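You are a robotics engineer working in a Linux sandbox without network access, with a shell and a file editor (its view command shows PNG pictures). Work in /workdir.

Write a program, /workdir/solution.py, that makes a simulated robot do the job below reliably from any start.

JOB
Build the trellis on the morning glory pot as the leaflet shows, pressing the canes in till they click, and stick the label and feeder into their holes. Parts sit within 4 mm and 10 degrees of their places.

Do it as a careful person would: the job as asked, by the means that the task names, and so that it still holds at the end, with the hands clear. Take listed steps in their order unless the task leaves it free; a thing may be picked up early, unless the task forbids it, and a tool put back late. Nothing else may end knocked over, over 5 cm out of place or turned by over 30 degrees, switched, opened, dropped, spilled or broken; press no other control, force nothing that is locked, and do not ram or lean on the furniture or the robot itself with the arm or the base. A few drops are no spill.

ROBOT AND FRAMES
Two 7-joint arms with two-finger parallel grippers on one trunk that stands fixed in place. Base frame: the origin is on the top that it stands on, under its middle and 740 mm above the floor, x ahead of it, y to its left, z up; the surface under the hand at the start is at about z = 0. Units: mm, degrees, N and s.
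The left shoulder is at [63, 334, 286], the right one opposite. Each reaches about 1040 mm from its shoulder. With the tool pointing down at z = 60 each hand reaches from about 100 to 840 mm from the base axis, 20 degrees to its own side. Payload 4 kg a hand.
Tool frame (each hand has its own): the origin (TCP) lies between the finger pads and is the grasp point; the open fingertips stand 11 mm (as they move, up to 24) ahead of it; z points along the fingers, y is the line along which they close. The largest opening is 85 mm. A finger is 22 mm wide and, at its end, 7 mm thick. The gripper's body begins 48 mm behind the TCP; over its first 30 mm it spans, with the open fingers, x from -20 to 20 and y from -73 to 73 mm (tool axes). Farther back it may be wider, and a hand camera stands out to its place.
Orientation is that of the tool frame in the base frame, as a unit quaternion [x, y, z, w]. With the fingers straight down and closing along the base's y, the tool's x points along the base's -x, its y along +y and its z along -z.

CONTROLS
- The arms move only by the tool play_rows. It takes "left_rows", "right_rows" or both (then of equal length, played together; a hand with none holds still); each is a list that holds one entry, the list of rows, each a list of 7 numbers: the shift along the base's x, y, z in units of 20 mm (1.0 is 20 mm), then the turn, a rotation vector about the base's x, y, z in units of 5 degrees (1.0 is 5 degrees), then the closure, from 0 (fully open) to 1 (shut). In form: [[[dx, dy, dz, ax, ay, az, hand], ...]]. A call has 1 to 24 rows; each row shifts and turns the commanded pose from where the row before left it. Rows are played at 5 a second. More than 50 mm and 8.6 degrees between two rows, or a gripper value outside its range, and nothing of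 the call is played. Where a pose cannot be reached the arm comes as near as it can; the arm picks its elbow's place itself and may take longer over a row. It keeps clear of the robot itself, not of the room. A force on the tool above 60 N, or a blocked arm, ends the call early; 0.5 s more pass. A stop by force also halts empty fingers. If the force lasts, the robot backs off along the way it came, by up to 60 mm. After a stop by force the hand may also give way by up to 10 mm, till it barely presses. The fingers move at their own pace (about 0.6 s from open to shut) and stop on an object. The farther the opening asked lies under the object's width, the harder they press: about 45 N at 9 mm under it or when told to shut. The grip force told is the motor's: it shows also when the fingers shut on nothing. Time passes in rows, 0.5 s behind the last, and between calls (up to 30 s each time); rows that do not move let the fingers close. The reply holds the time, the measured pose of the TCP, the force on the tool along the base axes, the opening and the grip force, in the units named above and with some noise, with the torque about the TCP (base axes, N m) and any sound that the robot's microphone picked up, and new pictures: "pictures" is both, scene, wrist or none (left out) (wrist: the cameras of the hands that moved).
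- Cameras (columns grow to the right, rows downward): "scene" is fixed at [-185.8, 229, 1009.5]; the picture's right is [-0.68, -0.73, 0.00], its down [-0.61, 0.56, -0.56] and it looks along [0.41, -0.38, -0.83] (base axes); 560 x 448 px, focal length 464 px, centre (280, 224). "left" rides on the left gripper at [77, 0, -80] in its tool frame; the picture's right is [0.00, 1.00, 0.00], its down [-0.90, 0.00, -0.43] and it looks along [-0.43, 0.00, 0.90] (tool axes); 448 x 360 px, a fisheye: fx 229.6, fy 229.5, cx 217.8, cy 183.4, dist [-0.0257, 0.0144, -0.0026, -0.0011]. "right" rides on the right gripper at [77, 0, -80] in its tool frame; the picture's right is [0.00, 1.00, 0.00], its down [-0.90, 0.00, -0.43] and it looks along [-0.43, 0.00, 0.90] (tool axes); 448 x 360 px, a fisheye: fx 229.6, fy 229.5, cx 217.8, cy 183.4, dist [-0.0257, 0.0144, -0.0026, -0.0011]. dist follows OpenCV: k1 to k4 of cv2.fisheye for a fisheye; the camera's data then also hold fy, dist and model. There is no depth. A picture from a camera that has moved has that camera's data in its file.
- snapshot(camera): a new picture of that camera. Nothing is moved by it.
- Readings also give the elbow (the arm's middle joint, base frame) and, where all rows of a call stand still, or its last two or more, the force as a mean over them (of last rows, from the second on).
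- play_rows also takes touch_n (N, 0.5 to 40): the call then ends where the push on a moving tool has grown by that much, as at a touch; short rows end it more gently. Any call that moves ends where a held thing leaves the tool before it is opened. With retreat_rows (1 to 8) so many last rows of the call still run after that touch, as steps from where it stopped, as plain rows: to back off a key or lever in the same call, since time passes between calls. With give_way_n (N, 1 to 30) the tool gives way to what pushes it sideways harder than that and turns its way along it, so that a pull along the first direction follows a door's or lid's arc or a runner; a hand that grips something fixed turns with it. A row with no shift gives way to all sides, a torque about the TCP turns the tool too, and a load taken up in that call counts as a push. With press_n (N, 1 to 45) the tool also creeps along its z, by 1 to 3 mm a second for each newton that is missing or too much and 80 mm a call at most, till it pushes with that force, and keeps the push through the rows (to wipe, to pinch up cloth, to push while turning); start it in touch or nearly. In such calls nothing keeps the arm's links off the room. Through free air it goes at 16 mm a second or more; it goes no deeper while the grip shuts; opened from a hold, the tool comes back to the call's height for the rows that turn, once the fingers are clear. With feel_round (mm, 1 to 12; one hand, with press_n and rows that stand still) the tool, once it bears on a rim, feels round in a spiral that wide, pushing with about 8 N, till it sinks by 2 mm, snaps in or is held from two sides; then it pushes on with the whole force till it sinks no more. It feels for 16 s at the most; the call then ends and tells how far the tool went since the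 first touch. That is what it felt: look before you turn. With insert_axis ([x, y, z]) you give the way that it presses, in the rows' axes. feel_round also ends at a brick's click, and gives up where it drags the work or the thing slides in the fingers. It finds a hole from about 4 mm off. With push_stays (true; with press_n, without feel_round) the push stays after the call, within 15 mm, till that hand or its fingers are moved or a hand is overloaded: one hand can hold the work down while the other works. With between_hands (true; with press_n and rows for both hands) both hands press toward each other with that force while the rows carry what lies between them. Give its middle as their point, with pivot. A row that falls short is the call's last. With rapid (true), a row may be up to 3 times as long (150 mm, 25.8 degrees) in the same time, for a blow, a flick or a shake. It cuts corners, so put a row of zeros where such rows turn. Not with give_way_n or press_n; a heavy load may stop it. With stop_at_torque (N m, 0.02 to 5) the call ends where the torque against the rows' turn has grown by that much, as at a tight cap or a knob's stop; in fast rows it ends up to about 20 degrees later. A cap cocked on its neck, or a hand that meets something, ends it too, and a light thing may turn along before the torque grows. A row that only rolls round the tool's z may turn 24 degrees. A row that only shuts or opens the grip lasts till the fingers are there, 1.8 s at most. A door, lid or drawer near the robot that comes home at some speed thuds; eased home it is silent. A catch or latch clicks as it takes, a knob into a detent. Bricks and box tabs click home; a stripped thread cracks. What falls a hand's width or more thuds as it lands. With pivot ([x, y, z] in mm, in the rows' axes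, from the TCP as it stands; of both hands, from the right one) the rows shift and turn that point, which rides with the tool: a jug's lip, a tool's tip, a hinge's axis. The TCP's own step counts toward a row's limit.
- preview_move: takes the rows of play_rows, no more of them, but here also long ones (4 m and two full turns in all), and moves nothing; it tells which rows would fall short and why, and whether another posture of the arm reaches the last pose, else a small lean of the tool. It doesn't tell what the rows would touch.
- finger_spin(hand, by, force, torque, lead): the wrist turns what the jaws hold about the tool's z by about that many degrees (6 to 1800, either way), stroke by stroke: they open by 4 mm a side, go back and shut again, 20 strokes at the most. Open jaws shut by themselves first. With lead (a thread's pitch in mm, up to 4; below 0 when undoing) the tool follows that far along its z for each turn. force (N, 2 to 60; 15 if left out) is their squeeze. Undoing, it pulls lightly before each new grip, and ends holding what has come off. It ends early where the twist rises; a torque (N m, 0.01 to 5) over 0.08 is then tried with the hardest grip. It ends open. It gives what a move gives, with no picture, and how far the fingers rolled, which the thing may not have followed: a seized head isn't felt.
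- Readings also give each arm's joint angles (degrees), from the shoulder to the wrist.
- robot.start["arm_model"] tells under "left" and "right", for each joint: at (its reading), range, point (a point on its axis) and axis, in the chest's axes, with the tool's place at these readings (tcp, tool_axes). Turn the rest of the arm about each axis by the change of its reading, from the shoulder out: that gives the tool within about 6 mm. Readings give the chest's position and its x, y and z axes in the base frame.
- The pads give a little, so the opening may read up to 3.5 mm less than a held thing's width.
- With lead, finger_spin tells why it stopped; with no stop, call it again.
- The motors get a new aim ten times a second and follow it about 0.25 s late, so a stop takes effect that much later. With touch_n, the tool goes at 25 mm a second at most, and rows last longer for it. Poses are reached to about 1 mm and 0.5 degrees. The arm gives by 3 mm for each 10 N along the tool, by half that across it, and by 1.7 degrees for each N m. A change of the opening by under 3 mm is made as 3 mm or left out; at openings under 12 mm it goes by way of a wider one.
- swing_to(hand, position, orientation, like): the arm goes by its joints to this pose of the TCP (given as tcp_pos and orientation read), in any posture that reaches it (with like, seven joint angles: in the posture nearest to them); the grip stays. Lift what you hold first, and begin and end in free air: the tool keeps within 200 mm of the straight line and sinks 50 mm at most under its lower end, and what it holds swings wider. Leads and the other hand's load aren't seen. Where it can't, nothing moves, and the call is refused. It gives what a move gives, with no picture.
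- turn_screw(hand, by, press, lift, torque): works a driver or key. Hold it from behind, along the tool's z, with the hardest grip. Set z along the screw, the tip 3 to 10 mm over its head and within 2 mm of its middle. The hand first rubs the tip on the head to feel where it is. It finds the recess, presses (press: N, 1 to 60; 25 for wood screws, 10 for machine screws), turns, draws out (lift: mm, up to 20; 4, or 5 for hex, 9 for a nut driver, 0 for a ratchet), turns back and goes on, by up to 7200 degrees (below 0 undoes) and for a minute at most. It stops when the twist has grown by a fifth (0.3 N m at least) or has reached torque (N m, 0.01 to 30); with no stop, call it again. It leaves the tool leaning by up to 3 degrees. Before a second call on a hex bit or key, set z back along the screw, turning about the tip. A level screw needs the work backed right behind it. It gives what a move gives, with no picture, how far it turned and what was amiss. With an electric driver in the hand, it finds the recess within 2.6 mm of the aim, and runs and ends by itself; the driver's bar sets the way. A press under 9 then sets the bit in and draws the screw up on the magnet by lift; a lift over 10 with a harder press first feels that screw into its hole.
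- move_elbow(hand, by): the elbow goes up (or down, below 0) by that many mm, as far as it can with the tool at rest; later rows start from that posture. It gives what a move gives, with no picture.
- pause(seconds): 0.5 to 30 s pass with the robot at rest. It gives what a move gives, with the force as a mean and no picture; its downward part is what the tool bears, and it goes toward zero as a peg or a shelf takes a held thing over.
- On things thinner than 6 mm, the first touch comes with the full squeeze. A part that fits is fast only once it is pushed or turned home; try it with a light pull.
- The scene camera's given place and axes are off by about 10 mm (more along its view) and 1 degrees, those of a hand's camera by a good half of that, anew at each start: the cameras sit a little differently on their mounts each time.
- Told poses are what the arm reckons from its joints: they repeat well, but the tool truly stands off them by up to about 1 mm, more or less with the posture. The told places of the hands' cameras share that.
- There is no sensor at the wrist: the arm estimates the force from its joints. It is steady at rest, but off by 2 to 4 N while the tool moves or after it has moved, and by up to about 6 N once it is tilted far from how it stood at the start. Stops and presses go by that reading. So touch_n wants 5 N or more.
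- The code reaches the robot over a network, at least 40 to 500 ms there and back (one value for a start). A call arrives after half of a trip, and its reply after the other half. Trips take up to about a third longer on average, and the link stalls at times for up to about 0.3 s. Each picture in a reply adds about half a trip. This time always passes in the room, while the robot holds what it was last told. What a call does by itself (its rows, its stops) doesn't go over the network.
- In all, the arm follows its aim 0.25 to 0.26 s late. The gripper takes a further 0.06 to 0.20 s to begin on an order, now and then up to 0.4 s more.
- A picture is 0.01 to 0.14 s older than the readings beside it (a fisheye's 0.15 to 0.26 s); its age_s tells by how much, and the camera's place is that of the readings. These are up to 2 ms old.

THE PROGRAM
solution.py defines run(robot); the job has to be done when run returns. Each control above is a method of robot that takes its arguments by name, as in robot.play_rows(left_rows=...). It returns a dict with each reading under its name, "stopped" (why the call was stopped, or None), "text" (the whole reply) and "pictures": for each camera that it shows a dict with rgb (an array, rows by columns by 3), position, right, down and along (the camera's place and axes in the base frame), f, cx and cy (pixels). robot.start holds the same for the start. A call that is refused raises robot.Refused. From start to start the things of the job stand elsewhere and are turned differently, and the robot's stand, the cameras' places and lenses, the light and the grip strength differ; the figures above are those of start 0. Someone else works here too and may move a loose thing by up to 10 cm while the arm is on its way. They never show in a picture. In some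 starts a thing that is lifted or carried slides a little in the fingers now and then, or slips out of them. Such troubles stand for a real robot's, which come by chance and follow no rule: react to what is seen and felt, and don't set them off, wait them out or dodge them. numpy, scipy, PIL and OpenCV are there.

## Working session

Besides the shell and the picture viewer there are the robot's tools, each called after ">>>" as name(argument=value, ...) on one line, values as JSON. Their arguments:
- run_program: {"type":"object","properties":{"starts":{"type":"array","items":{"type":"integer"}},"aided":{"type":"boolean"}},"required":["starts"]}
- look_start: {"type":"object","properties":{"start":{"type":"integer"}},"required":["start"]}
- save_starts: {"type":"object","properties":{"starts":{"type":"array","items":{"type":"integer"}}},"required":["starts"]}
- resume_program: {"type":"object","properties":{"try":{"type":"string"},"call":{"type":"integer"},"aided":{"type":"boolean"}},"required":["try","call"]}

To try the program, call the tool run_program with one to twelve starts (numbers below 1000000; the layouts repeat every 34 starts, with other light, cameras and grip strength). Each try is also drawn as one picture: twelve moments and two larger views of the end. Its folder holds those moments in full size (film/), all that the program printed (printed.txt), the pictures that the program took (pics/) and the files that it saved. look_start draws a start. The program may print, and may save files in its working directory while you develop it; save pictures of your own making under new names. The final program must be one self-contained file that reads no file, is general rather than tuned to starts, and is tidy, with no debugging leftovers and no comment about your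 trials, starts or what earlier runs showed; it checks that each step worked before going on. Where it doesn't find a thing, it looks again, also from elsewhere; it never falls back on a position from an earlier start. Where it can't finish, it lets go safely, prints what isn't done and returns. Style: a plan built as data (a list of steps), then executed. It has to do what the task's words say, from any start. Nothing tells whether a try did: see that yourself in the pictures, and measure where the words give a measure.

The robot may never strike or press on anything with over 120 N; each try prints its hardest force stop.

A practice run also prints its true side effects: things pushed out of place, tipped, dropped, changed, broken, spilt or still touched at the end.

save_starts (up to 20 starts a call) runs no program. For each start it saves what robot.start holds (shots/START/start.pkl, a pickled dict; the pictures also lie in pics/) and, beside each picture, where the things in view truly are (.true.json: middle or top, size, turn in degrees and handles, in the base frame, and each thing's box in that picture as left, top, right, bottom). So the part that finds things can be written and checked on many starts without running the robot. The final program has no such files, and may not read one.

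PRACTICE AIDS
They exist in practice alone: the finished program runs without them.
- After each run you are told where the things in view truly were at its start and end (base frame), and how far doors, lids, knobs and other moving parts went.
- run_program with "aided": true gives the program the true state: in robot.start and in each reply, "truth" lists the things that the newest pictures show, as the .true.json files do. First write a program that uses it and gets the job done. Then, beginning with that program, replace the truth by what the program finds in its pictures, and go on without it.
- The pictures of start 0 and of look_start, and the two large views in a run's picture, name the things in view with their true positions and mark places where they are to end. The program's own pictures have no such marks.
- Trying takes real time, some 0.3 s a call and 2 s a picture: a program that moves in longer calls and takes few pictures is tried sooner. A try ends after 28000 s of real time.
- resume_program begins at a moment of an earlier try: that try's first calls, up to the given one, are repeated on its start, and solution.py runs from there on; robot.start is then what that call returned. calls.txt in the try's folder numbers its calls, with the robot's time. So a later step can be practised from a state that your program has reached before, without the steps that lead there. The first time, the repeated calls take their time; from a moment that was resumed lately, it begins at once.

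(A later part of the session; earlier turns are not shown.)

```bash
cd /workdir; cat src/e_hand.py src/f_cell.py
```

```text
# ---------------------------------------------------------------- driving one hand

FULL_OPENING, TOUCH = 85.0, 8.0


class Hand:
    """One arm with its gripper and camera."""

    def __init__(self, robot, name, readings):
        self.robot, self.name, self.readings, self.camera = robot, name, readings, Camera()
        chest = frame(readings["chest position"], np.array(readings["chest axes"]).T)
        self.arm = Arm(readings["arm_model"][name], chest)
        self.aim, self.closure = self.pose, float(np.clip(1 - self.width / FULL_OPENING, 0, 1))
        self.load, self.grasp = None, None      # name of the held part; tool pose in its frame
        self.planned, self.parked = [], False   # poses it is about to pass; whether it is out of the way

    @property
    def pose(self):
        axes = Rotation.from_quat(self.readings[self.name + "_orientation"]).as_matrix()
        return frame(self.readings[self.name + "_tcp_pos"], axes)

    @property
    def joints(self):
        return np.array(self.readings[self.name + "_joint angles"], float)

    @property
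    def width(self):
        return self.readings[self.name + "_grip_width"]

    @property
    def force(self):
        return np.array(self.readings[self.name + "_contact_force"], float)

    def call(self, control, **arguments):
        try:
            reply = getattr(self.robot, control)(**arguments)
        except self.robot.Refused as refusal:
            raise Refusal(f"{control} was refused: {refusal}") from refusal
        self.readings.update({key: value for key, value in reply.items() if key != "pictures"})
        return reply

    def play(self, steps, **feel):
        """Plays steps (mm and degrees). Only calls that feel their way may be stopped."""
        rows = [[*map(float, step / [20, 20, 20, 5, 5, 5]), self.closure] for step in steps]
        reply = self.call("play_rows", **{self.name + "_rows": [rows]}, **feel)
        for step in steps:
            self.aim = frame(self.aim[:3, 3] + step[:3], nudge(step)[:3, :3] @ self.aim[:3, :3])
        if reply["stopped"] or "press_n" in feel:
            self.aim = self.pose
        if reply["stopped"] and not feel:
            raise Trouble(f"the {self.name} hand was stopped: {reply['stopped']}")
        return reply

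    def line(self, goal, pace=25.0, **feel):
        """Moves straight to a pose, by about pace mm a row."""
        way = step_between(self.aim, goal)
        count = int(max(np.linalg.norm(way[:3]) / pace, np.linalg.norm(way[3:]) / 5)) + 1
        for done in range(0, count, 24):
            reply = self.play([way / count] * min(24, count - done), **feel)
            if reply["stopped"]:
                break
        return reply

    def feel_to(self, goal):
        """Moves straight until a light touch. Returns how far the goal still is."""
        self.line(goal, 5, touch_n=TOUCH)
        return apart(self.pose, goal)[0]

    def swing(self, postures):
        """Turns the joints through the postures, in stages short enough to stay on that path."""
        for start, goal in zip([self.joints] + postures, postures):
            count = int((np.abs(goal - start) * JOINT_WEIGHT).max() // 30) + 1
            for q in np.linspace(start, goal, count + 1)[1:]:
                self.swing_stage(q)

    def swing_stage(self, q, halvings=2):
        pose = self.arm.chain(q[None])[0][0]
        try:
            reply = self.call("swing_to", hand=self.name, position=pose[:3, 3].tolist(), like=q.tolist(),
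                              orientation=Rotation.from_matrix(pose[:3, :3]).as_quat().tolist())
        except Refusal:
            if halvings:
                for part in ((self.joints + q) / 2, q):
                    self.swing_stage(part, halvings - 1)
            else:
                self.line(pose)
            return
        self.aim = self.pose if reply["stopped"] else pose
        if reply["stopped"]:
            raise Trouble(f"the {self.name} arm was stopped: {reply['stopped']}")

    def open_to(self, width):
        self.closure = float(np.clip(1 - width / FULL_OPENING, 0, 1))
        return self.play([np.zeros(6)])

    def rest(self, seconds=0.5):
        return self.call("pause", seconds=seconds)

    def balls(self, hand_balls):
        """Balls that cover the arm as it stands and wherever it is about to go."""
        postures = [self.joints[None]]
        for pose in self.planned:
            postures.append(self.arm.follow(postures[-1], pose[None], 4)[0])
        centres, radii = self.arm.balls(np.vstack(postures), hand_balls)
        return centres.reshape(-1, 3), np.tile(radii, len(postures))

    def silhouette(self):
        centres, radii = self.arm.balls(self.joints[None], gripper_balls(self.width))
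        return centres[0], radii


# ---------------------------------------------------------------- the work place

CAMERA_IN_TOOL = frame((77, 0, -80), Rotation.from_matrix(
    np.column_stack([Y, (-0.9026, 0, -0.4306), (-0.4306, 0, 0.9026)])).as_matrix())
ABOVE_ALL, ABOVE_SMALL_PARTS, ABOVE_FLAT_PARTS = 280.0, 125.0, 35.0


def kind_of(name):
    return name.split()[0]


def viewpoint(target, distance, azimuth, elevation, upside_down):
    """The tool pose from which the camera sees the target a little above its fingers."""
    sight = -direction(azimuth, elevation)
    right = direction(azimuth + (90 if upside_down else -90), 0)
    camera = frame(target - distance * sight, np.column_stack([right, np.cross(sight, right), sight]))
    return camera @ turn(X, -9) @ inverse(CAMERA_IN_TOOL)


def body_balls(kind, pose):
    """Balls (x, y, z, radius) that cover a thing."""
    if kind in HOOPS:
        balls = [(*corner(a, 6), 10) for a in range(0, 360, 9)]
    else:
        balls = {"pot": [(0, 0, 62, 82), (22, 0, 165, 48)],
                 "leaflet": [(z / 2 - 71, y, z - 5, 36) for y in range(-180, 181, 45) for z in range(30, 265, 45)],
                 "label": [(0, 0, z, 8) for z in (6, 20, 34, 48)] + [(0, y, 72, 18) for y in (-12, 12)],
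                 "feeder": [(0, 0, z, 6) for z in (5, 17, 29)] + [(0, 0, z, 13) for z in (50, 67, 84, 101)],
                 "cane": [(0, 0, z, 8) for z in np.linspace(6, CANE_LENGTH - 6, 22)]}[kind]
    balls = np.array(balls, float)
    return np.column_stack([carry(pose, balls[:, :3]), balls[:, 3]])


def blocks_of(kind, pose):
    """Upright obstacles that cover a thing."""
    if kind == "pot":
        return ([block(pose, RIM_TOP, radius=85), block(pose @ shift(19, -3), 166, (14, 31), 12),
                 block(pose @ shift(32, 1), 212, (13, 17), 12)]
                + [block(pose @ frame(corner(a, 0)), RIM_TOP, radius=11) for a in CORNERS])
    if kind == "leaflet":
        return [block(pose @ shift(near / 2), top, ((200 - near) / 2, 215))
                for near, top in ((0, 30), (15, 70), (35, 130), (65, 200), (100, 275))]
    if kind == "holder":
        return [block(pose, 36, (22, 92))]
    if kind in HOOPS:
        return [block(pose, body_balls(kind, pose)[:, 2].max() + 6, radius=104)]
    if kind == "label" and pose[2, 2] > 0.9:
        return [block(pose, pose[2, 3] + LABEL_LENGTH, (0, 24), 2)]
    foot, head = carry(pose, [0 * Z, LENGTH[kind] * Z])
    radius = {"cane": 6, "feeder": 12, "label": 25}[kind]
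    top = max(foot[2], head[2]) + min(radius, 12) * np.hypot(*pose[:2, 2])
    return [block(frame((foot + head) / 2) @ turn(Z, heading(head - foot)), top,
                  (np.hypot(*(head - foot)[:2]) / 2, 0), radius)]


class Cell:
    """Both hands and what is known of the things round them."""

    def __init__(self, robot):
        readings = {key: value for key, value in robot.start.items() if key != "pictures"}
        self.hands = [Hand(robot, name, readings) for name in ("left", "right")]
        self.things, self.seats = {}, {}    # poses: in the base frame; of fitted parts, in the pot's frame
        self.first_views = [self.view_of(hand, robot.start["pictures"][hand.name]) for hand in self.hands]
        self.floor, self.walls = ABOVE_ALL, None
        self.measure_table(self.first_views)

    def measure_table(self, views):
        far, right = table_edges(views)
        self.walls = (far, right - 10)

    def set_pot(self, pose):
        self.things["pot"] = pose = shift(*pose[:2, 3]) @ turn(Z, heading(pose[:2, 0]))
        self.things.update({name: pose @ seat for name, seat in self.seats.items()})

    def other(self, hand):
        return self.hands[hand is self.hands[0]]

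    def by_distance(self, point):
        return sorted(self.hands, key=lambda hand: np.linalg.norm(hand.arm.shoulder - point))

    # ------------------------------------------------ moving

    @staticmethod
    def loaded_balls(hand):
        balls = gripper_balls(hand.width)
        return np.vstack([balls, body_balls(kind_of(hand.load), inverse(hand.grasp))]) if hand.load else balls

    def blocks(self, hand, ignore=()):
        mast = [block(np.eye(4), 1200, radius=45), block(np.eye(4), 80, (90, 30), 5),
                block(frame(self.other(hand).arm.shoulder), 350, radius=70)]
        away = [*ignore, *(h.load for h in self.hands)]
        return mast + [b for name, pose in self.things.items() if name not in away for b in blocks_of(kind_of(name), pose)]

    def space(self, hand):
        """What the hand and its load must avoid on the way."""
        other = self.other(hand)
        return Space(hand.arm, self.loaded_balls(hand), self.blocks(hand), self.walls, self.floor,
                     other.balls(self.loaded_balls(other)))

    def work_space(self, hand, opening, part, watched=False):
        """What the hand must avoid while it handles the part, the other arm being parked or about to watch."""
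        shoulder = self.other(hand).arm.shoulder
        blocks = self.blocks(hand, [part]) + [block(frame(shoulder), 750, radius=90)]
        room = None
        if watched:
            pot = self.things["pot"][:3, 3]
            room = np.linspace(pot + 200 * unit(shoulder - pot) + 200 * Z, shoulder + 300 * Z, 5)
        return Space(hand.arm, gripper_balls(opening), blocks, self.walls, 0.0, room=room)

    def travel(self, hand, ranked):
        """Swings to the first posture of a well ranked way that it finds a path to; returns its option."""
        space, goals = self.space(hand), []
        for way in ranked:
            if len(goals) < 30 and all(np.abs(way[2] - goal[2]).max() > 10 + len(goals) for goal in goals):
                goals += [way] if min(space.clearance(way[2][None])) > -3 else []
        route = goals and space.route(hand.joints, np.array([g[2] for g in goals]), np.array([g[0] for g in goals]))
        if not route:
            raise Trouble(f"the {hand.name} hand has no free way")
        _, which, posture = goals[route[0]]
        if np.abs(posture - hand.joints).max() > 0.5:
            hand.parked = False
            hand.swing(route[1])
        return which

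    def park(self, hand):
        """Takes the hand up and to its own side, away from the work."""
        if not hand.parked:
            side, above_base = np.sign(hand.arm.shoulder[1]), hand.arm.shoulder * [1, 1, 0] + 540 * Z
            options = [(0.3 * abs(azimuth - 60), [frame(above_base) @ turn(Z, side * azimuth) @ shift(330) @ turn(Y, 145) @ turn(Z, roll)])
                       for azimuth in range(-15, 76, 15) for roll in range(0, 360, 45)]
            self.travel(hand, self.space(hand).rank(options, hand.joints, 12))
            hand.parked = True

    # ------------------------------------------------ looking

    def view_of(self, hand, picture):
        return View(picture, hand.camera, map(np.concatenate, zip(*(h.silhouette() for h in self.hands))))

    def look(self, hand):
        hand.rest()
        return self.view_of(hand, hand.call("snapshot", camera=hand.name)["pictures"][hand.name])

    def past_known(self, view):
        """The view without what the leaflet, the pot and the fitted parts hide."""
        balls = [body_balls(kind_of(name), self.things[name]) for name in ("leaflet", "pot", *self.seats) if name in self.things]
        return view.behind(np.vstack(balls)[:, :3], np.vstack(balls)[:, 3]) if balls else view

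    def look_at(self, hand, target, distances, elevations, sights=(), dislike=lambda way: 0, seen=None):
        """A picture of the target; the first distance and elevation are liked best.

        The first of the sights must be in free view, the others should be; the thing named seen hides nothing.
        """
        space, options = self.space(hand), []
        hiding, other_arm = replace(space, blocks=self.blocks(hand, [seen]), floor=-50), self.other(hand).silhouette()
        steps = np.r_[np.arange(14.0, 60, 5), np.arange(60.0, 450, 15)][:, None]
        for distance, elevation, azimuth in itertools.product(distances, elevations, range(0, 360, 15)):
            way = direction(azimuth, elevation)
            cost = 0.1 * abs(distance - distances[0]) + 0.4 * abs(elevation - elevations[0]) + dislike(way)
            for number, sight in enumerate(sights):
                ray = sight + np.minimum(steps, distance - 30) * unit(target + distance * way - sight)
                if min(hiding.gaps(ray).min(), ball_gap(ray, np.zeros(len(ray)), *other_arm)) < 1:
                    cost += 25 if number else np.inf
            if np.isfinite(cost):
                options += [(cost + 3 * flip, [viewpoint(target, distance, azimuth, elevation, flip)]) for flip in (0, 1)]
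        self.travel(hand, space.rank(options, hand.joints, 15) if options else [])
        return self.look(hand)

    def look_round(self, hand, target, count, spread, distances, elevations, sights=(), dislike=lambda way: 0):
        """Pictures of the target from directions that differ, if possible, by the spread."""
        views = []

        def sameness(way):
            angles = np.array([angle_between(way, view.pose[:3, 3] - target) for view in views])
            return dislike(way) + 1.5 * np.maximum(spread - np.minimum(angles, 180 - angles), 0).sum()

        for _ in range(count):
            views.append(self.look_at(hand, target, distances, elevations, sights, sameness))
        return views

    def spot(self, name, views, fallen=False):
        """Notes where the thing is if the views show it."""
        kind = kind_of(name)
        found = find(views if kind in ("pot", "leaflet") else list(map(self.past_known, views)), kind, fallen)
        if found is not None and kind == "pot":
            self.set_pot(found)
        elif found is not None:
            self.things[name] = found
        return found is not None

    def search(self, name, near, fallen=False):
        """Looks over the table, place by place, until the thing is found."""
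        places = [np.array([x, y, 0.0]) for x in (250, self.walls[0] - 180) for y in np.arange(self.walls[1] + 220, 600, 280)]
        for place in [near * [1, 1, 0]] + sorted(places, key=lambda place: np.linalg.norm(place - near)):
            for hand in self.by_distance(place):
                try:
                    if not hand.load:
                        self.park(self.other(hand))
                        view = self.look_at(hand, place, (420, 500, 580), (80, 65, 50))
                        if self.spot(name, [view], fallen):
                            return
                        break
                except Trouble:
                    continue
        raise Trouble(f"the {name} is not to be seen")

    def calibrate(self, hand):
        """Finds how the hand's camera sits on its mount, from pictures all round the pot."""
        self.park(self.other(hand))
        views = self.look_round(hand, carry(self.things["pot"], 110 * Z), 4, 50, (220, 260, 310, 380), (60, 75, 45, 35))
        pot, = fit(views, [Guess("pot", self.things["pot"], (20, 20, 0.3, 0, 0, 10))], 16, calibrate=True)
        if pot.support < 0.6:
            hand.camera.mount = np.eye(4)
            self.spot("pot", views[-1:])
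            raise Trouble(f"the {hand.name} camera's pictures of the pot don't agree")
        hand.camera.calibrated = True
        self.set_pot(pot.pose)
        return views
```

```bash
cd /workdir; cat src/g_job.py; cat dev/mock.py; cat dev/logwrap.py; cat dev/ov.py; cat dev/build.sh; ps aux | grep python | head
```

```text
# ---------------------------------------------------------------- how each part is handled

GATE, HOVER, LIFT, NEAR = 50.0, 18.0, 120.0, 50.0   # heights above the mouth (two) and above the grasp (two)
ATTEMPTS = 8


@dataclass(frozen=True)
class Handling:
    grasps: list        # (cost, tool pose in the part's frame)
    opening: float      # of the fingers before they grip
    thickness: float    # between the fingers
    turns: list         # (cost, angle) by which the fitted part may be turned
    depth: float        # how far it travels from first meeting its place
    push: float = 0.0   # force that takes it home
    clicks: bool = False

    @property
    def release(self):
        return self.thickness + 12


def pinch(contact, reach, tilt=0.0):
    """The tool pose that grips at contact, reach mm ahead of the TCP, along its z and closing along its y."""
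    return contact @ turn(Y, tilt) @ shift(z=-reach)


DOWN = turn(Y, 180)
LABEL_GRASPS = ([(0.3 * abs(tilt), pinch(shift(z=LABEL_LENGTH - 10) @ turn(Z, yaw) @ DOWN, 14, tilt))
                 for yaw in (90, 270) for tilt in range(-45, 46, 15)])
FEEDER_GRASPS = [(0.3 * abs(tilt), pinch(shift(z=FEEDER_LENGTH - 16) @ turn(Z, yaw) @ DOWN, 15 if abs(tilt) > 60 else 10, tilt))
                 for yaw in range(0, 360, 30) for tilt in (0, 25, -25, 50, -50, 90, -90)]
CANE_GRASPS = [(0.4 * abs(tilt) + 0.6 * abs(roll), pinch(shift(z=196) @ turn(Z, roll) @ turn(Y, -90) @ turn(Z, flip), 18, tilt))
               for flip in (0, 180) for tilt in (0, 20, -20) for roll in (0, 20, -20)]
HOOP_GRASPS = [(abs(tilt), pinch(frame(corner(a + off, 6)) @ turn(Z, a + off + flip) @ DOWN, 24.5 if tilt else 20, tilt))
               for a in CORNERS for off in (38, 45, 52) for flip in (90, 270) for tilt in (0, 25, -25)]
QUARTERS = [(0, a) for a in range(0, 360, 90)]

HANDLING = {
    "label": Handling(LABEL_GRASPS, 24, 3, [(0, 0), (30, 180)], 30, push=12),
    "feeder": Handling(FEEDER_GRASPS, 44, 22, [(30 * (a > 0), a) for a in range(0, 360, 30)], 30, push=12),
    "cane": Handling(CANE_GRASPS, 28, 10, [(0, a) for a in range(0, 360, 15)], RIM_TOP - SOCKET_FLOOR, 40, clicks=True),
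    "yellow": Handling(HOOP_GRASPS, 24, 4, QUARTERS, CANE_LENGTH - CANE_COLLAR),
    "red": Handling(HOOP_GRASPS, 24, 4, QUARTERS, CANE_LENGTH - CANE_SHOULDER),
}

# Ways in which a part may have slid between the pads, in the tool frame; the likeliest first.
SLIDES = [shift(x, 0, 15 + z) @ turn(Y, tilt) @ shift(z=-15)
          for x, z in ((0, 0), (10, 0), (-10, 0), (0, 8)) for tilt in (0, 4, -4, 9, -9, 16, -16, 25, -25)]


def picking(kind, pose, grasp):
    return [raised(pose @ grasp, LIFT), pose @ grasp]


def fitting(kind, seat, grasp):
    """The tool's poses: over the seat, with the part home, and drawn back."""
    home, depth = seat @ grasp, HANDLING[kind].depth
    return [raised(home, depth + GATE), home, home @ shift(z=-(depth + 70 if kind in HOOPS else 70))]


def fitting_options(kind, seat, grasp):
    return [(cost, fitting(kind, seat @ turn(Z, angle), grasp)) for cost, angle in HANDLING[kind].turns]


# ---------------------------------------------------------------- the job

class Builder:
    """Carries out the steps of the plan."""

    def __init__(self, robot):
        self.cell, self.last_seen = Cell(robot), {}

    def survey(self):
        """Finds the tall things, calibrates both cameras, then finds the parts."""
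        cell, ahead = self.cell, np.array([400.0, 0, 0])
        views = list(cell.first_views)
        for name in ("pot", "leaflet"):
            if name not in cell.things and not cell.spot(name, views):
                cell.search(name, ahead)
        cell.floor = ABOVE_SMALL_PARTS
        for hand in reversed(cell.by_distance(cell.things["pot"][:3, 3])):
            if not hand.camera.calibrated:
                views += cell.calibrate(hand)
        cell.measure_table(cell.first_views)
        cell.spot("leaflet", cell.first_views)
        for kind in HANDLING:
            if not cell.spot(kind, cell.first_views) and not cell.spot(kind, views[2:]):
                cell.search(kind, cell.things["pot"][:3, 3])
            self.last_seen[kind] = middle(kind, cell.things[kind])
        del cell.things["cane"]
        cell.things["holder"], cell.floor = cell.things["label"], ABOVE_FLAT_PARTS

    def install(self, name, seat):
        """Fetches a part, unless a hand has it, fits it to its seat on the pot and checks the result."""
        hand = next((hand for hand in self.cell.hands if hand.load == name), None) or self.fetch(name, seat)
        place = self.present(hand, seat)
        self.insert(hand, place)
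        self.let_go(hand, hand.planned[-1])
        self.check_seated(self.cell.other(hand), name, place)

    # ------------------------------------------------ fetching

    def sight(self, name):
        """Finds the loose part and returns a close picture of it, taken from its side."""
        cell, kind = self.cell, kind_of(name)
        for _ in range(3):
            target = self.last_seen[kind]
            face = cell.things[name][:3, 0] if kind == "label" and name in cell.things else None
            for hand in cell.by_distance(target):
                try:
                    cell.park(cell.other(hand))
                    view = cell.look_at(hand, target, (270, 320, 380) if kind in HOOPS + ("cane",) else (200, 250, 320),
                                        (55, 45, 68, 80), [target + 10 * Z], seen=name,
                                        dislike=lambda way: 0 if face is None else 80 * (1 - abs(way @ face)))
                except Trouble:
                    continue
                if cell.spot(name, [view], fallen=True):
                    self.last_seen[kind] = middle(kind, cell.things[name])
                    return view
                break
            cell.things.pop(name, None)
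            cell.search(name, target, fallen=True)
            self.last_seen[kind] = middle(kind, cell.things[name])
        raise Trouble(f"the {name} can't be seen from close by")

    def choose_grasp(self, name, seat):
        """The hand and grasp that serve best both to pick the part and to fit it."""
        cell, kind, choices = self.cell, kind_of(name), []
        handling = HANDLING[kind]
        for hand in cell.hands:
            picks = {}
            options = [(cost, picking(kind, cell.things[name], grasp)) for cost, grasp in handling.grasps]
            for cost, which, _ in cell.work_space(hand, handling.opening, name).rank(options, hand.joints):
                picks.setdefault(which, cost)
            space = cell.work_space(hand, handling.release, name, True)
            for which, cost in list(picks.items())[:24]:
                if choices and cost > min(choice[0] for choice in choices):
                    break
                grasp = handling.grasps[which][1]
                fits = space.rank(fitting_options(kind, cell.things["pot"] @ seat, grasp), hand.joints, 2)
                if fits:
                    choices.append((cost + fits[0][0], hand, grasp))
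        if not choices:
            raise Trouble(f"no hand can both pick and fit the {name}")
        return min(choices, key=lambda choice: choice[0])[1:]

    def fetch(self, name, seat):
        cell, kind = self.cell, kind_of(name)
        handling, side_view = HANDLING[kind], self.sight(name)
        pose = cell.things[name]
        hand, grasp = self.choose_grasp(name, seat)
        cell.park(cell.other(hand))
        hand.open_to(handling.opening)
        cell.travel(hand, cell.work_space(hand, handling.opening, name).rank([(0, picking(kind, pose, grasp))], hand.joints))
        if hand.feel_to(raised(pose @ grasp, NEAR)) > 3:
            raise Trouble(f"something is in the way to the {name}")
        part = refine([side_view, cell.look(hand)], kind, pose, 5, 3 if kind == "cane" else 0.3)
        if part.support < 0.5 or (apart(part.pose, pose) > (12, 8)).any():
            raise Trouble(f"the {name} is not as it was seen")
        hand.line(raised(part.pose @ grasp, NEAR - 15), 10)
        short = hand.feel_to(part.pose @ grasp)
        if short > 4:
            raise Trouble(f"the fingers don't get round the {name}")
        hand.open_to(0)
        hand.load, hand.grasp = name, inverse(part.pose) @ hand.pose
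        self.check_grip(hand)
        hand.line(raised(hand.aim, 40), 8)
        hand.line(raised(hand.aim, LIFT - 40))
        self.check_grip(hand)
        return hand

    @staticmethod
    def check_grip(hand):
        thickness = HANDLING[kind_of(hand.load)].thickness
        if not max(thickness - 3.5, 1.2) < hand.width < thickness + 4:
            raise Trouble(f"the {hand.load} is not between the fingers")

    # ------------------------------------------------ fitting

    def present(self, hand, seat):
        """Holds the part over its seat, measures both with the other hand, and returns the seat's pose."""
        cell, kind = self.cell, kind_of(hand.load)
        handling, watcher = HANDLING[kind], cell.other(hand)
        cell.park(watcher)
        options = fitting_options(kind, cell.things["pot"] @ seat, hand.grasp)
        which = cell.travel(hand, cell.work_space(hand, handling.release, hand.load, True).rank(options, hand.joints, 2))
        self.check_grip(hand)
        seat = seat @ turn(Z, handling.turns[which][1])
        hand.planned = options[which][1][1:]
        if hand.feel_to(raised(hand.planned[0], handling.depth + HOVER)) > 3:
            raise Trouble(f"the {hand.load} touches too early")
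        foot = (hand.pose @ inverse(hand.grasp))[:3, 3]
        watcher.open_to(FULL_OPENING)
        if kind in HOOPS:
            views = cell.look_round(watcher, foot - 15 * Z, 2, 55, (230, 270, 320, 380), (40, 30, 55, 20))
        else:
            views = cell.look_round(watcher, foot + 10 * Z, 2, 65, (170, 210, 260, 320), (35, 25, 50), [foot + 3 * Z, foot + 40 * Z])
        self.check_grip(hand)
        if hand.pose[2, 2] < -0.7:
            views.append(cell.look(hand))
        place = self.measure(hand, views) @ seat
        if (apart(place @ hand.grasp, hand.planned[0]) > (20, 6)).any():
            raise Trouble(f"the {hand.load} or the pot has shifted")
        return place

    def measure(self, hand, views):
        """Finds how the part really sits in the hand; returns the pot's pose as these views show it."""
        cell, kind = self.cell, kind_of(hand.load)
        base, = fit(views, [Guess("pot", cell.things["pot"], (15, 15, 1, 0, 0, 8))])
        if base.support < 0.5 and kind not in HOOPS:
            if not cell.spot("pot", views):
                cell.search("pot", cell.things["pot"][:3, 3])
            raise Trouble("the pot has moved")
        cell.set_pot(base.pose)
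        best = None
        for slide in SLIDES:
            guesses = [Guess("tips", cell.things["pot"], (4, 4, 2, 0, 0, 2)) if kind in HOOPS else replace(base),
                       Guess(kind, hand.pose @ slide @ inverse(hand.grasp), (8, 8, 8, 5, 5, 4 if kind in HOOPS + ("label",) else 0))]
            fit(views, guesses, 6)
            if best is None or guesses[1].votes > best[1].votes:
                best = guesses
            if best[1].support > 0.75:
                break
        if min(guess.support for guess in best) < 0.45:
            raise Trouble(f"the {hand.load} can't be made out in the hand")
        hand.grasp = inverse(best[1].pose) @ hand.pose
        return best[0].pose

    def insert(self, hand, place):
        """Lowers the part into its place and presses it home."""
        handling = HANDLING[kind_of(hand.load)]
        home = place @ hand.grasp
        hand.line(raised(home, handling.depth + HOVER - 4), 6)
        hand.line(raised(home, handling.depth + 4), 5)
        hand.rest()
        unloaded = hand.force[2]
        if hand.feel_to(raised(home, -3 if handling.push else 1)) > 9:
            raise Trouble(f"the {hand.load} doesn't go in")
        clicked = False
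        for _ in range(16 if handling.push else 0):
            clicked |= "snap" in hand.line(raised(hand.aim, -2), 1)["text"]
            if hand.force[2] - unloaded > handling.push or clicked:
                break
        if handling.clicks and not clicked:
            raise Trouble(f"the {hand.load} doesn't click")
        hand.line(frame(hand.aim[:3, 3] * [1, 1, 0] + hand.pose[2, 3] * Z, hand.aim[:3, :3]))

    def let_go(self, hand, away):
        name = hand.load
        self.cell.things[name] = hand.pose @ inverse(hand.grasp)
        hand.open_to(HANDLING[kind_of(name)].release)
        hand.load, hand.planned = None, []
        hand.line(hand.aim @ shift(z=-np.linalg.norm(away[:3, 3] - hand.aim[:3, 3])), 15)

    def check_seated(self, watcher, name, place):
        cell, kind = self.cell, kind_of(name)
        view = cell.look(watcher)
        part, = fit([view], [Guess(kind, place, (1, 1, 8, 3, 3, 2), 0 if kind in HOOPS else RIM_TOP + 2)], 4)
        cell.seats[name] = inverse(cell.things["pot"]) @ place
        cell.set_pot(cell.things["pot"])

    # ------------------------------------------------ ending

    def recover(self):
        """Backs out of whatever went wrong."""
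        for hand in self.cell.hands:
            hand.planned = []

    def withdraw(self):
        for hand in self.cell.hands:
            self.cell.park(hand)


@dataclass(frozen=True)
class Step:
    title: str
    action: object
    arguments: tuple = ()


PLAN = [
    Step("find the pot and the parts", Builder.survey),
    Step("stick the label into its slot", Builder.install, ("label", frame(LABEL_HOLE) @ shift(z=-HANDLING["label"].depth))),
    Step("stick the feeder into its hole", Builder.install, ("feeder", frame(FEEDER_HOLE) @ shift(z=-HANDLING["feeder"].depth))),
    *(Step(f"press cane {number} into its socket", Builder.install, (f"cane {number}", frame(corner(angle, SOCKET_FLOOR))))
      for number, angle in enumerate((315, 45, 225, 135), 1)),
    Step("slide the yellow hoop down to the collars", Builder.install, ("yellow", shift(z=SOCKET_FLOOR + CANE_COLLAR))),
    Step("set the red hoop on the tips", Builder.install, ("red", shift(z=SOCKET_FLOOR + CANE_SHOULDER))),
    Step("take the hands clear", Builder.withdraw),
]


import sys; sys.path.insert(0,'/workdir')
import pickle,json,time,numpy as np, solution as S
from solution import *
np.set_printoptions(precision=1,suppress=True,linewidth=200)
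class Mock:
    Refused=RuntimeError
    def __init__(s,st):
        s.start=st; s.r={k:v for k,v in st.items() if k!='pictures'}; s.n=0; s.swings=0
        s.H={n:Hand(None,n,dict(s.r)) for n in('left','right')}; s.pose={n:s.H[n].pose for n in s.H}; s.cell=None; s.minslack=99
    def out(s): s.n+=1; return dict(s.r,stopped=None,text='heard: snap')
    def set(s,h,q,p):
        s.pose[h]=p; s.r[h+'_joint angles']=list(q); s.r[h+'_tcp_pos']=list(p[:3,3]); s.r[h+'_orientation']=list(Rotation.from_matrix(p[:3,:3]).as_quat())
    def swing_to(s,hand,position,orientation,like):
        s.swings+=1; s.set(hand,like,frame(position,Rotation.from_quat(orientation).as_matrix())); return s.out()
    def play_rows(s,**k):
        h='left' if 'left_rows' in k else 'right'; q=np.array([s.r[h+'_joint angles']]); p=s.pose[h]
        for row in k[h+'_rows'][0]:
            st=np.array(row[:6])*[20,20,20,5,5,5]; p=frame(p[:3,3]+st[:3],nudge(st)[:3,:3]@p[:3,:3]); q,left=s.H[h].arm.follow(q,p[None],4)
            s.minslack=min(s.minslack,Arm.slack(q)[0]); w=85*(1-row[6])
        s.set(h,q[0],p); s.r[h+'_grip_width']=w if w>1 else s.thick; s.r[h+'_contact_force']=[0,0,0]; return s.out()
    def pause(s,seconds): return s.out()
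    def snapshot(s,camera):
        c=s.pose[camera]@CAMERA_IN_TOOL; pic=dict(s.start['pictures'][camera],position=c[:3,3],right=c[:3,0],down=c[:3,1],along=c[:3,2]); return dict(s.out(),pictures={camera:pic})
def truth(s):
    T=json.load(open(f'/workdir/shots/{s}/truth.json')); t=lambda n:[a for a in T if a['name']==n]; th={}
    a=t('morning glory pot')[0]; th['pot']=[shift(*a['centre'][:2])@turn(Z,a['yaw']+90)]
    for n in('yellow','red'): a=t(n+' hoop')[0]; th[n]=[shift(*a['centre'][:2])@turn(Z,a['yaw'])]
    for n in('label','feeder'): a=t('plant '+n)[0]; th[n]=[shift(*a['centre'][:2],6)@turn(Z,a['yaw']+90)]
    a=t('trellis leaflet')[0]; th['leaflet']=[shift(*a['centre'][:2])@turn(Z,a['yaw']+90)]
    th['cane']=[shift(*a['centre'][:2])@turn(Z,(a['yaw']+90)%180-90+90)@lying('cane',16.5) for a in t('green cane')]
    return th
def fake_fit(views,guesses,*a,**k):
    for g in guesses: g.support,g.votes=1,100
    return guesses
def play(s,verbose=True):
    st=pickle.load(open(f'/workdir/shots/{s}/start.pkl','rb')); th=truth(s); rob=Mock(st); b=Builder(rob); cell=b.cell
    S.fit=fake_fit; S.find=lambda views,kind,fallen=False: th[kind][(len(cell.seats)-2)%len(th[kind]) if kind=='cane' else 0]
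    info=[]; lr=Cell.look_round; cg=Builder.choose_grasp
    def look_round(self,hand,target,*a,**k):
        V=lr(self,hand,target,*a,**k); W=[v.pose[:3,3]-target for v in V]
        info.append(f"{max(min(a,180-a) for a in [angle_between(u,w) for u in W for w in W]):.0f}/{max(map(np.linalg.norm,W))/10:.0f}"); return V
    def choose(self,name,seat):
        h,g=cg(self,name,seat); k=[i for i,x in enumerate(HANDLING[kind_of(name)].grasps) if x[1] is g][0]; info.append(f'{name[0]}{name[-1]}:{h.name[0].upper()}{k}'); return h,g
    Cell.look_round=look_round; Builder.choose_grasp=choose; t0=time.time()
    try:
        for step in PLAN:
            if step.arguments: rob.thick=HANDLING[kind_of(step.arguments[0])].thickness
            step.action(b,*step.arguments)
        res='OK'
    except Trouble as e: res=f'FAIL {step.title}: {e}'
    Cell.look_round=lr; Builder.choose_grasp=cg
    print(s,res,f'calls {rob.n} sw {rob.swings} slack {rob.minslack:.0f} {time.time()-t0:.0f}s',' '.join(info) if verbose else '',flush=True)
if __name__=='__main__':
    for s in map(int,sys.argv[1:]): play(s)
import pickle, time
np.set_printoptions(precision=2,suppress=True,linewidth=220)
class Logged:
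    def __init__(s,r): s.r=r; s.start=r.start; s.Refused=r.Refused; s.n=0; s.log=[]; s.truth=r.start.get('truth'); s.verbose=True
    def __getattr__(s,name):
        def f(**kw):
            try: r=getattr(s.r,name)(**kw)
            except s.r.Refused as e:
                print('   REFUSED',name,str(e)[:300]); raise
            s.n+=1
            if r.get('truth'): s.truth=r['truth']
            if name=='snapshot':
                s.log.append((s.n,kw['camera'],r['pictures'][kw['camera']],r.get('truth'))); return r
            h=kw.get('hand') or ('left' if 'left_rows' in kw else 'right' if 'right_rows' in kw else None)
            ex=[l for l in r['text'].split('\n') if l and not l.startswith(('left_','right_','chest','time','hardest','stops so','pictures')) and 'allow a turn' not in l]
            if h and (s.verbose or ex):
                o={k:v for k,v in kw.items() if k not in('hand','left_rows','right_rows','position','orientation','like')}
                d=' dq %.1f'%np.abs(np.array(kw['like'])-r[h+'_joint angles']).max() if 'like' in kw else ''
                print(f"   #{s.n} t{r['time']} {name[:5]} {h[0]} {o or ''} p{r[h+'_tcp_pos']} F{r[h+'_contact_force']} w{r[h+'_grip_width']}/{r[h+'_finger_force']}{d}",ex or '')
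            elif ex: print('   #',s.n,name,ex)
            return r
        return f
    def save(s): pickle.dump(s.log,open('log.pkl','wb'))
def lying(c,yaw):
    return shift(*c)@turn(Z,yaw)@frame(axes=np.column_stack([Z,-X,-Y]))@shift(z=-137.5)
def from_truth(cell,st):
    import json
    T=st; t=lambda n:[a for a in T if a['name']==n]; th=cell.things
    a=t('morning glory pot')[0]; th['pot']=shift(*a['centre'][:2])@turn(Z,a['yaw']+90); cell.walls=(a['centre'][0]+340,a['centre'][1]-560)
    for n in('yellow','red'): a=t(n+' hoop')[0]; th[n]=shift(*a['centre'][:2])@turn(Z,a['yaw'])
    a=t('plant label')[0]; th['label']=shift(*a['centre'][:2],6)@turn(Z,a['yaw']+90)
    a=t('plant feeder')[0]; th['feeder']=shift(*a['centre'][:2],6)@turn(Z,a['yaw']+90)
    a=t('trellis leaflet')[0]; th['leaflet']=shift(*a['centre'][:2])@turn(Z,a['yaw']+90)
    C=sorted(t('green cane'),key=lambda a:a['centre'][0])
    for n,a in zip(CANES,C): th[n]=lying(a['centre'],C[1]['yaw'])
def six(p): return step_between(np.eye(4),p)
import sys,pickle,json,time; sys.path.insert(0,'/workdir')
from solution import *
np.set_printoptions(precision=2,suppress=True,linewidth=220)
def six(p): return step_between(np.eye(4),p)
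def save(n,im): cv2.imwrite(n,np.ascontiguousarray(np.clip(im,0,255).astype('u1')[...,::-1]))
def overlay(view,guesses,S=3,crop=None,pts=None):
    im=cv2.resize(np.clip(view.rgb,0,255).astype('u1'),None,fx=S,fy=S,interpolation=cv2.INTER_CUBIC)
    allp=[]
    for g in guesses:
        for ch,P,px,nn in edges_in_view(view,g):
            off,w=find_edges(view,ch,px,nn,1.5)
            for p,o,ww in zip(px,off,w):
                q=(p+.5)*S-.5; allp.append(q); cv2.circle(im,tuple(int(round(a*16)) for a in q),20,(255,255,0) if ww>.3 and abs(o)<1.1 else (255,0,0),-1,cv2.LINE_AA,4)
    if pts is not None:
        for p in view.project(pts):
            q=(p+.5)*S-.5; allp.append(q); cv2.circle(im,tuple(int(round(a*16)) for a in q),24,(0,255,255),-1,cv2.LINE_AA,4)
    if crop and allp:
        a=np.array(allp); c=(a.min(0)+a.max(0))/2; w,h=crop
        x=int(np.clip(c[0]-w/2,0,im.shape[1]-w)); y=int(np.clip(c[1]-h/2,0,im.shape[0]-h)); im=im[y:y+h,x:x+w]
    return im
def tile(ims,n):
    h=max(i.shape[0] for i in ims); w=max(i.shape[1] for i in ims)
    ims=[np.pad(i,((0,h-i.shape[0]),(0,w-i.shape[1]),(0,0))) for i in ims]
    while len(ims)%n: ims.append(np.zeros_like(ims[0]))
    return np.vstack([np.hstack(ims[k:k+n]) for k in range(0,len(ims),n)])
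#!/bin/bash
cd /workdir; cat src/a_head.py src/b_arm.py src/c_vision.py $(ls src/d_*.py 2>/dev/null) src/e_hand.py src/f_cell.py "$@" > solution.py; python3 -m py_compile solution.py && echo built
agent     2756  0.0  0.0   4320  2688 ?        S    18:48   0:00 grep python
```

View /workdir/start0/pics/000_scene.png

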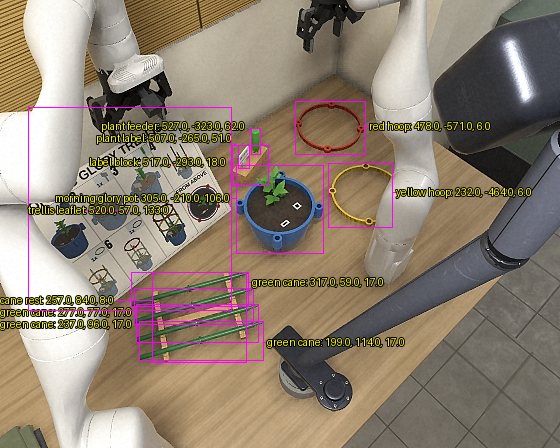

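```bash
cd /workdir; ls runs/* v; cat shots/24/truth.json | python3 -c "
import json,sys
for a in json.load(sys.stdin): print(a)"; cat dev/e4.py
```

```text
runs/003_start5:
pics

runs/004_start5:
calls.txt
film
film.png
log.pkl
pics
printed.txt
solution.py

runs/005_start20:
calls.txt
film
film.png
log.pkl
pics
printed.txt
solution.py

runs/005_start5:
calls.txt
film
film.png
log.pkl
pics
printed.txt
solution.py

runs/006_start5:
calls.txt
film
film.png
log.pkl
pics
printed.txt
solution.py

runs/007_start5:
calls.txt
film
film.png
printed.txt
solution.py

v:
a.png
b.png
sc0.png
sc1.png
sc2.png
{'name': 'yellow hoop', 'centre': [230.0, -122.0, 6.0], 'size': [193.0, 193.0, 12.0], 'yaw': -101.0, 'tilt': 0, 'foot_top_z': [0.0, 12.0], 'box': [91, -9, 206, 102]}
{'name': 'red hoop', 'centre': [464.0, -206.0, 6.0], 'size': [193.0, 193.0, 12.0], 'yaw': -1.0, 'tilt': 0, 'foot_top_z': [0.0, 12.0], 'box': [79, 116, 166, 208]}
{'name': 'plant label', 'centre': [499.0, 31.0, 51.0], 'size': [50.0, 3.0, 89.0], 'yaw': -101.0, 'tilt': 0, 'foot_top_z': [6.0, 95.0], 'box': [223, 185, 253, 206]}
{'name': 'plant feeder', 'centre': [487.0, -29.0, 62.0], 'size': [23.0, 23.0, 112.0], 'yaw': -101.0, 'tilt': 2, 'foot_top_z': [6.0, 118.0], 'box': [193, 178, 210, 208]}
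{'name': 'green cane', 'centre': [199.0, 378.0, 17.0], 'size': [17.0, 17.0, 275.0], 'yaw': -174.0, 'tilt': 90, 'foot_top_z': [7.0, 27.0], 'box': [341, 27, 438, 79]}
{'name': 'green cane', 'centre': [241.0, 382.0, 17.0], 'size': [17.0, 17.0, 275.0], 'yaw': 5.0, 'tilt': 90, 'foot_top_z': [7.0, 27.0], 'box': [343, 47, 438, 95]}
{'name': 'green cane', 'centre': [285.0, 386.0, 17.0], 'size': [17.0, 17.0, 275.0], 'yaw': 5.0, 'tilt': 90, 'foot_top_z': [7.0, 27.0], 'box': [354, 72, 436, 111]}
{'name': 'green cane', 'centre': [328.0, 390.0, 17.0], 'size': [17.0, 17.0, 275.0], 'yaw': 5.0, 'tilt': 90, 'foot_top_z': [7.0, 27.0], 'box': [362, 95, 434, 127]}
{'name': 'morning glory pot', 'centre': [355.0, 140.0, 106.0], 'size': [166.0, 166.0, 211.0], 'yaw': -90.0, 'tilt': 0, 'foot_top_z': [0.0, 211.0], 'box': [255, 54, 375, 176]}
{'name': 'trellis leaflet', 'centre': [524.0, 535.0, 133.0], 'size': [420.0, 193.0, 265.0], 'yaw': -102.0, 'tilt': 0, 'foot_top_z': [0.0, 265.0], 'box': [333, 130, 472, 310]}
{'name': 'label block', 'centre': [494.0, 2.0, 18.0], 'size': [120.0, 44.0, 36.0], 'yaw': -101.0, 'tilt': 0, 'foot_top_z': [0.0, 36.0], 'box': [188, 161, 254, 195]}
{'name': 'cane rest', 'centre': [264.0, 381.0, 8.0], 'size': [182.0, 170.0, 16.0], 'yaw': -85.0, 'tilt': 0, 'foot_top_z': [0.0, 16.0], 'box': [344, 24, 438, 133]}
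def run(robot):
    st=pickle.load(open('/workdir/shots/5/start.pkl','rb'))
    print(sorted(robot.start.keys()))
    for k in ('arm_model','chest position','chest axes'):
        if k not in robot.start: robot.start[k]=st[k]
    import json
    robot=Logged(robot); cell=Cell(robot); from_truth(cell,json.load(open('/workdir/shots/5/truth.json'))); L,R=cell.hands; th=cell.things
    h=L; name='cane 3'; h.closure=1.0
    h.load=name; h.grasp=shift(z=198)@turn(Y,-90)@turn(Z,180)@shift(z=-17)
    print((h.pose@inverse(h.grasp))[:3])
    if (h.pose@inverse(h.grasp))[1,2]>0: h.grasp=shift(z=198)@turn(Y,-90)@turn(Z,0)@shift(z=-17)
    print((h.pose@inverse(h.grasp))[:3])
    th['cane 4']=th['pot']@frame(corner(315,85))
    seat=th['pot']@frame(corner(45,RIM_TOP))
    opts=[(0,[raised(p,50),p,raised(p,-35),raised(p,-35)@shift(z=-70)]) for p in (seat@turn(Z,a)@h.grasp for a in range(0,360,10))]
    rk=cell.space(h,28).rank(opts,h.joints); path=cell.space(h).route(h.joints,rk[0][2])
    print('now',h.joints); start=h.joints
    for goal in path:
        count=int((np.abs(goal-start)*JOINT_WEIGHT).max()//30)+1
        for q in np.linspace(start,goal,count+1)[1:]:
            q0=h.joints
            print('stage',q,h.arm.chain(np.linspace(q0,q,6))[0][:,:3,3].round(0).tolist())
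            for f in (1,0.5,0.25):
                try:
                    h.swing([q0+(q-q0)*f]); print('ok',f)
                    if f<1: h.swing([q])
                    break
                except Trouble as e: print('fail',f,e)
        start=goal
```

```bash
cd /workdir; export OMP_NUM_THREADS=1 OPENBLAS_NUM_THREADS=1; sed -i 's/    except Trouble as e: res=f.FAIL {step.title}: {e}./    except Trouble as e:\n        import traceback; res=f"FAIL {step.title}: {e} @"+">".join(f.name for f in traceback.extract_tb(e.__traceback__)[1:])/' dev/mock.py; (python3 dev/mock.py 24 & python3 dev/mock.py 11; wait)
```

```text
11 FAIL press cane 1 into its socket: the right hand has no free way @install>fetch>travel calls 144 sw 67 slack 2 17s 85/22 84/22 ll:L1 64/32 fr:L49 52/32 c1:R12
24 FAIL press cane 3 into its socket: the right hand has no free way @install>fetch>travel calls 227 sw 96 slack 0 22s 84/22 85/22 ll:L8 64/32 fr:R42 64/32 c1:L14 71/26 c2:L11 64/32 c3:R12
```

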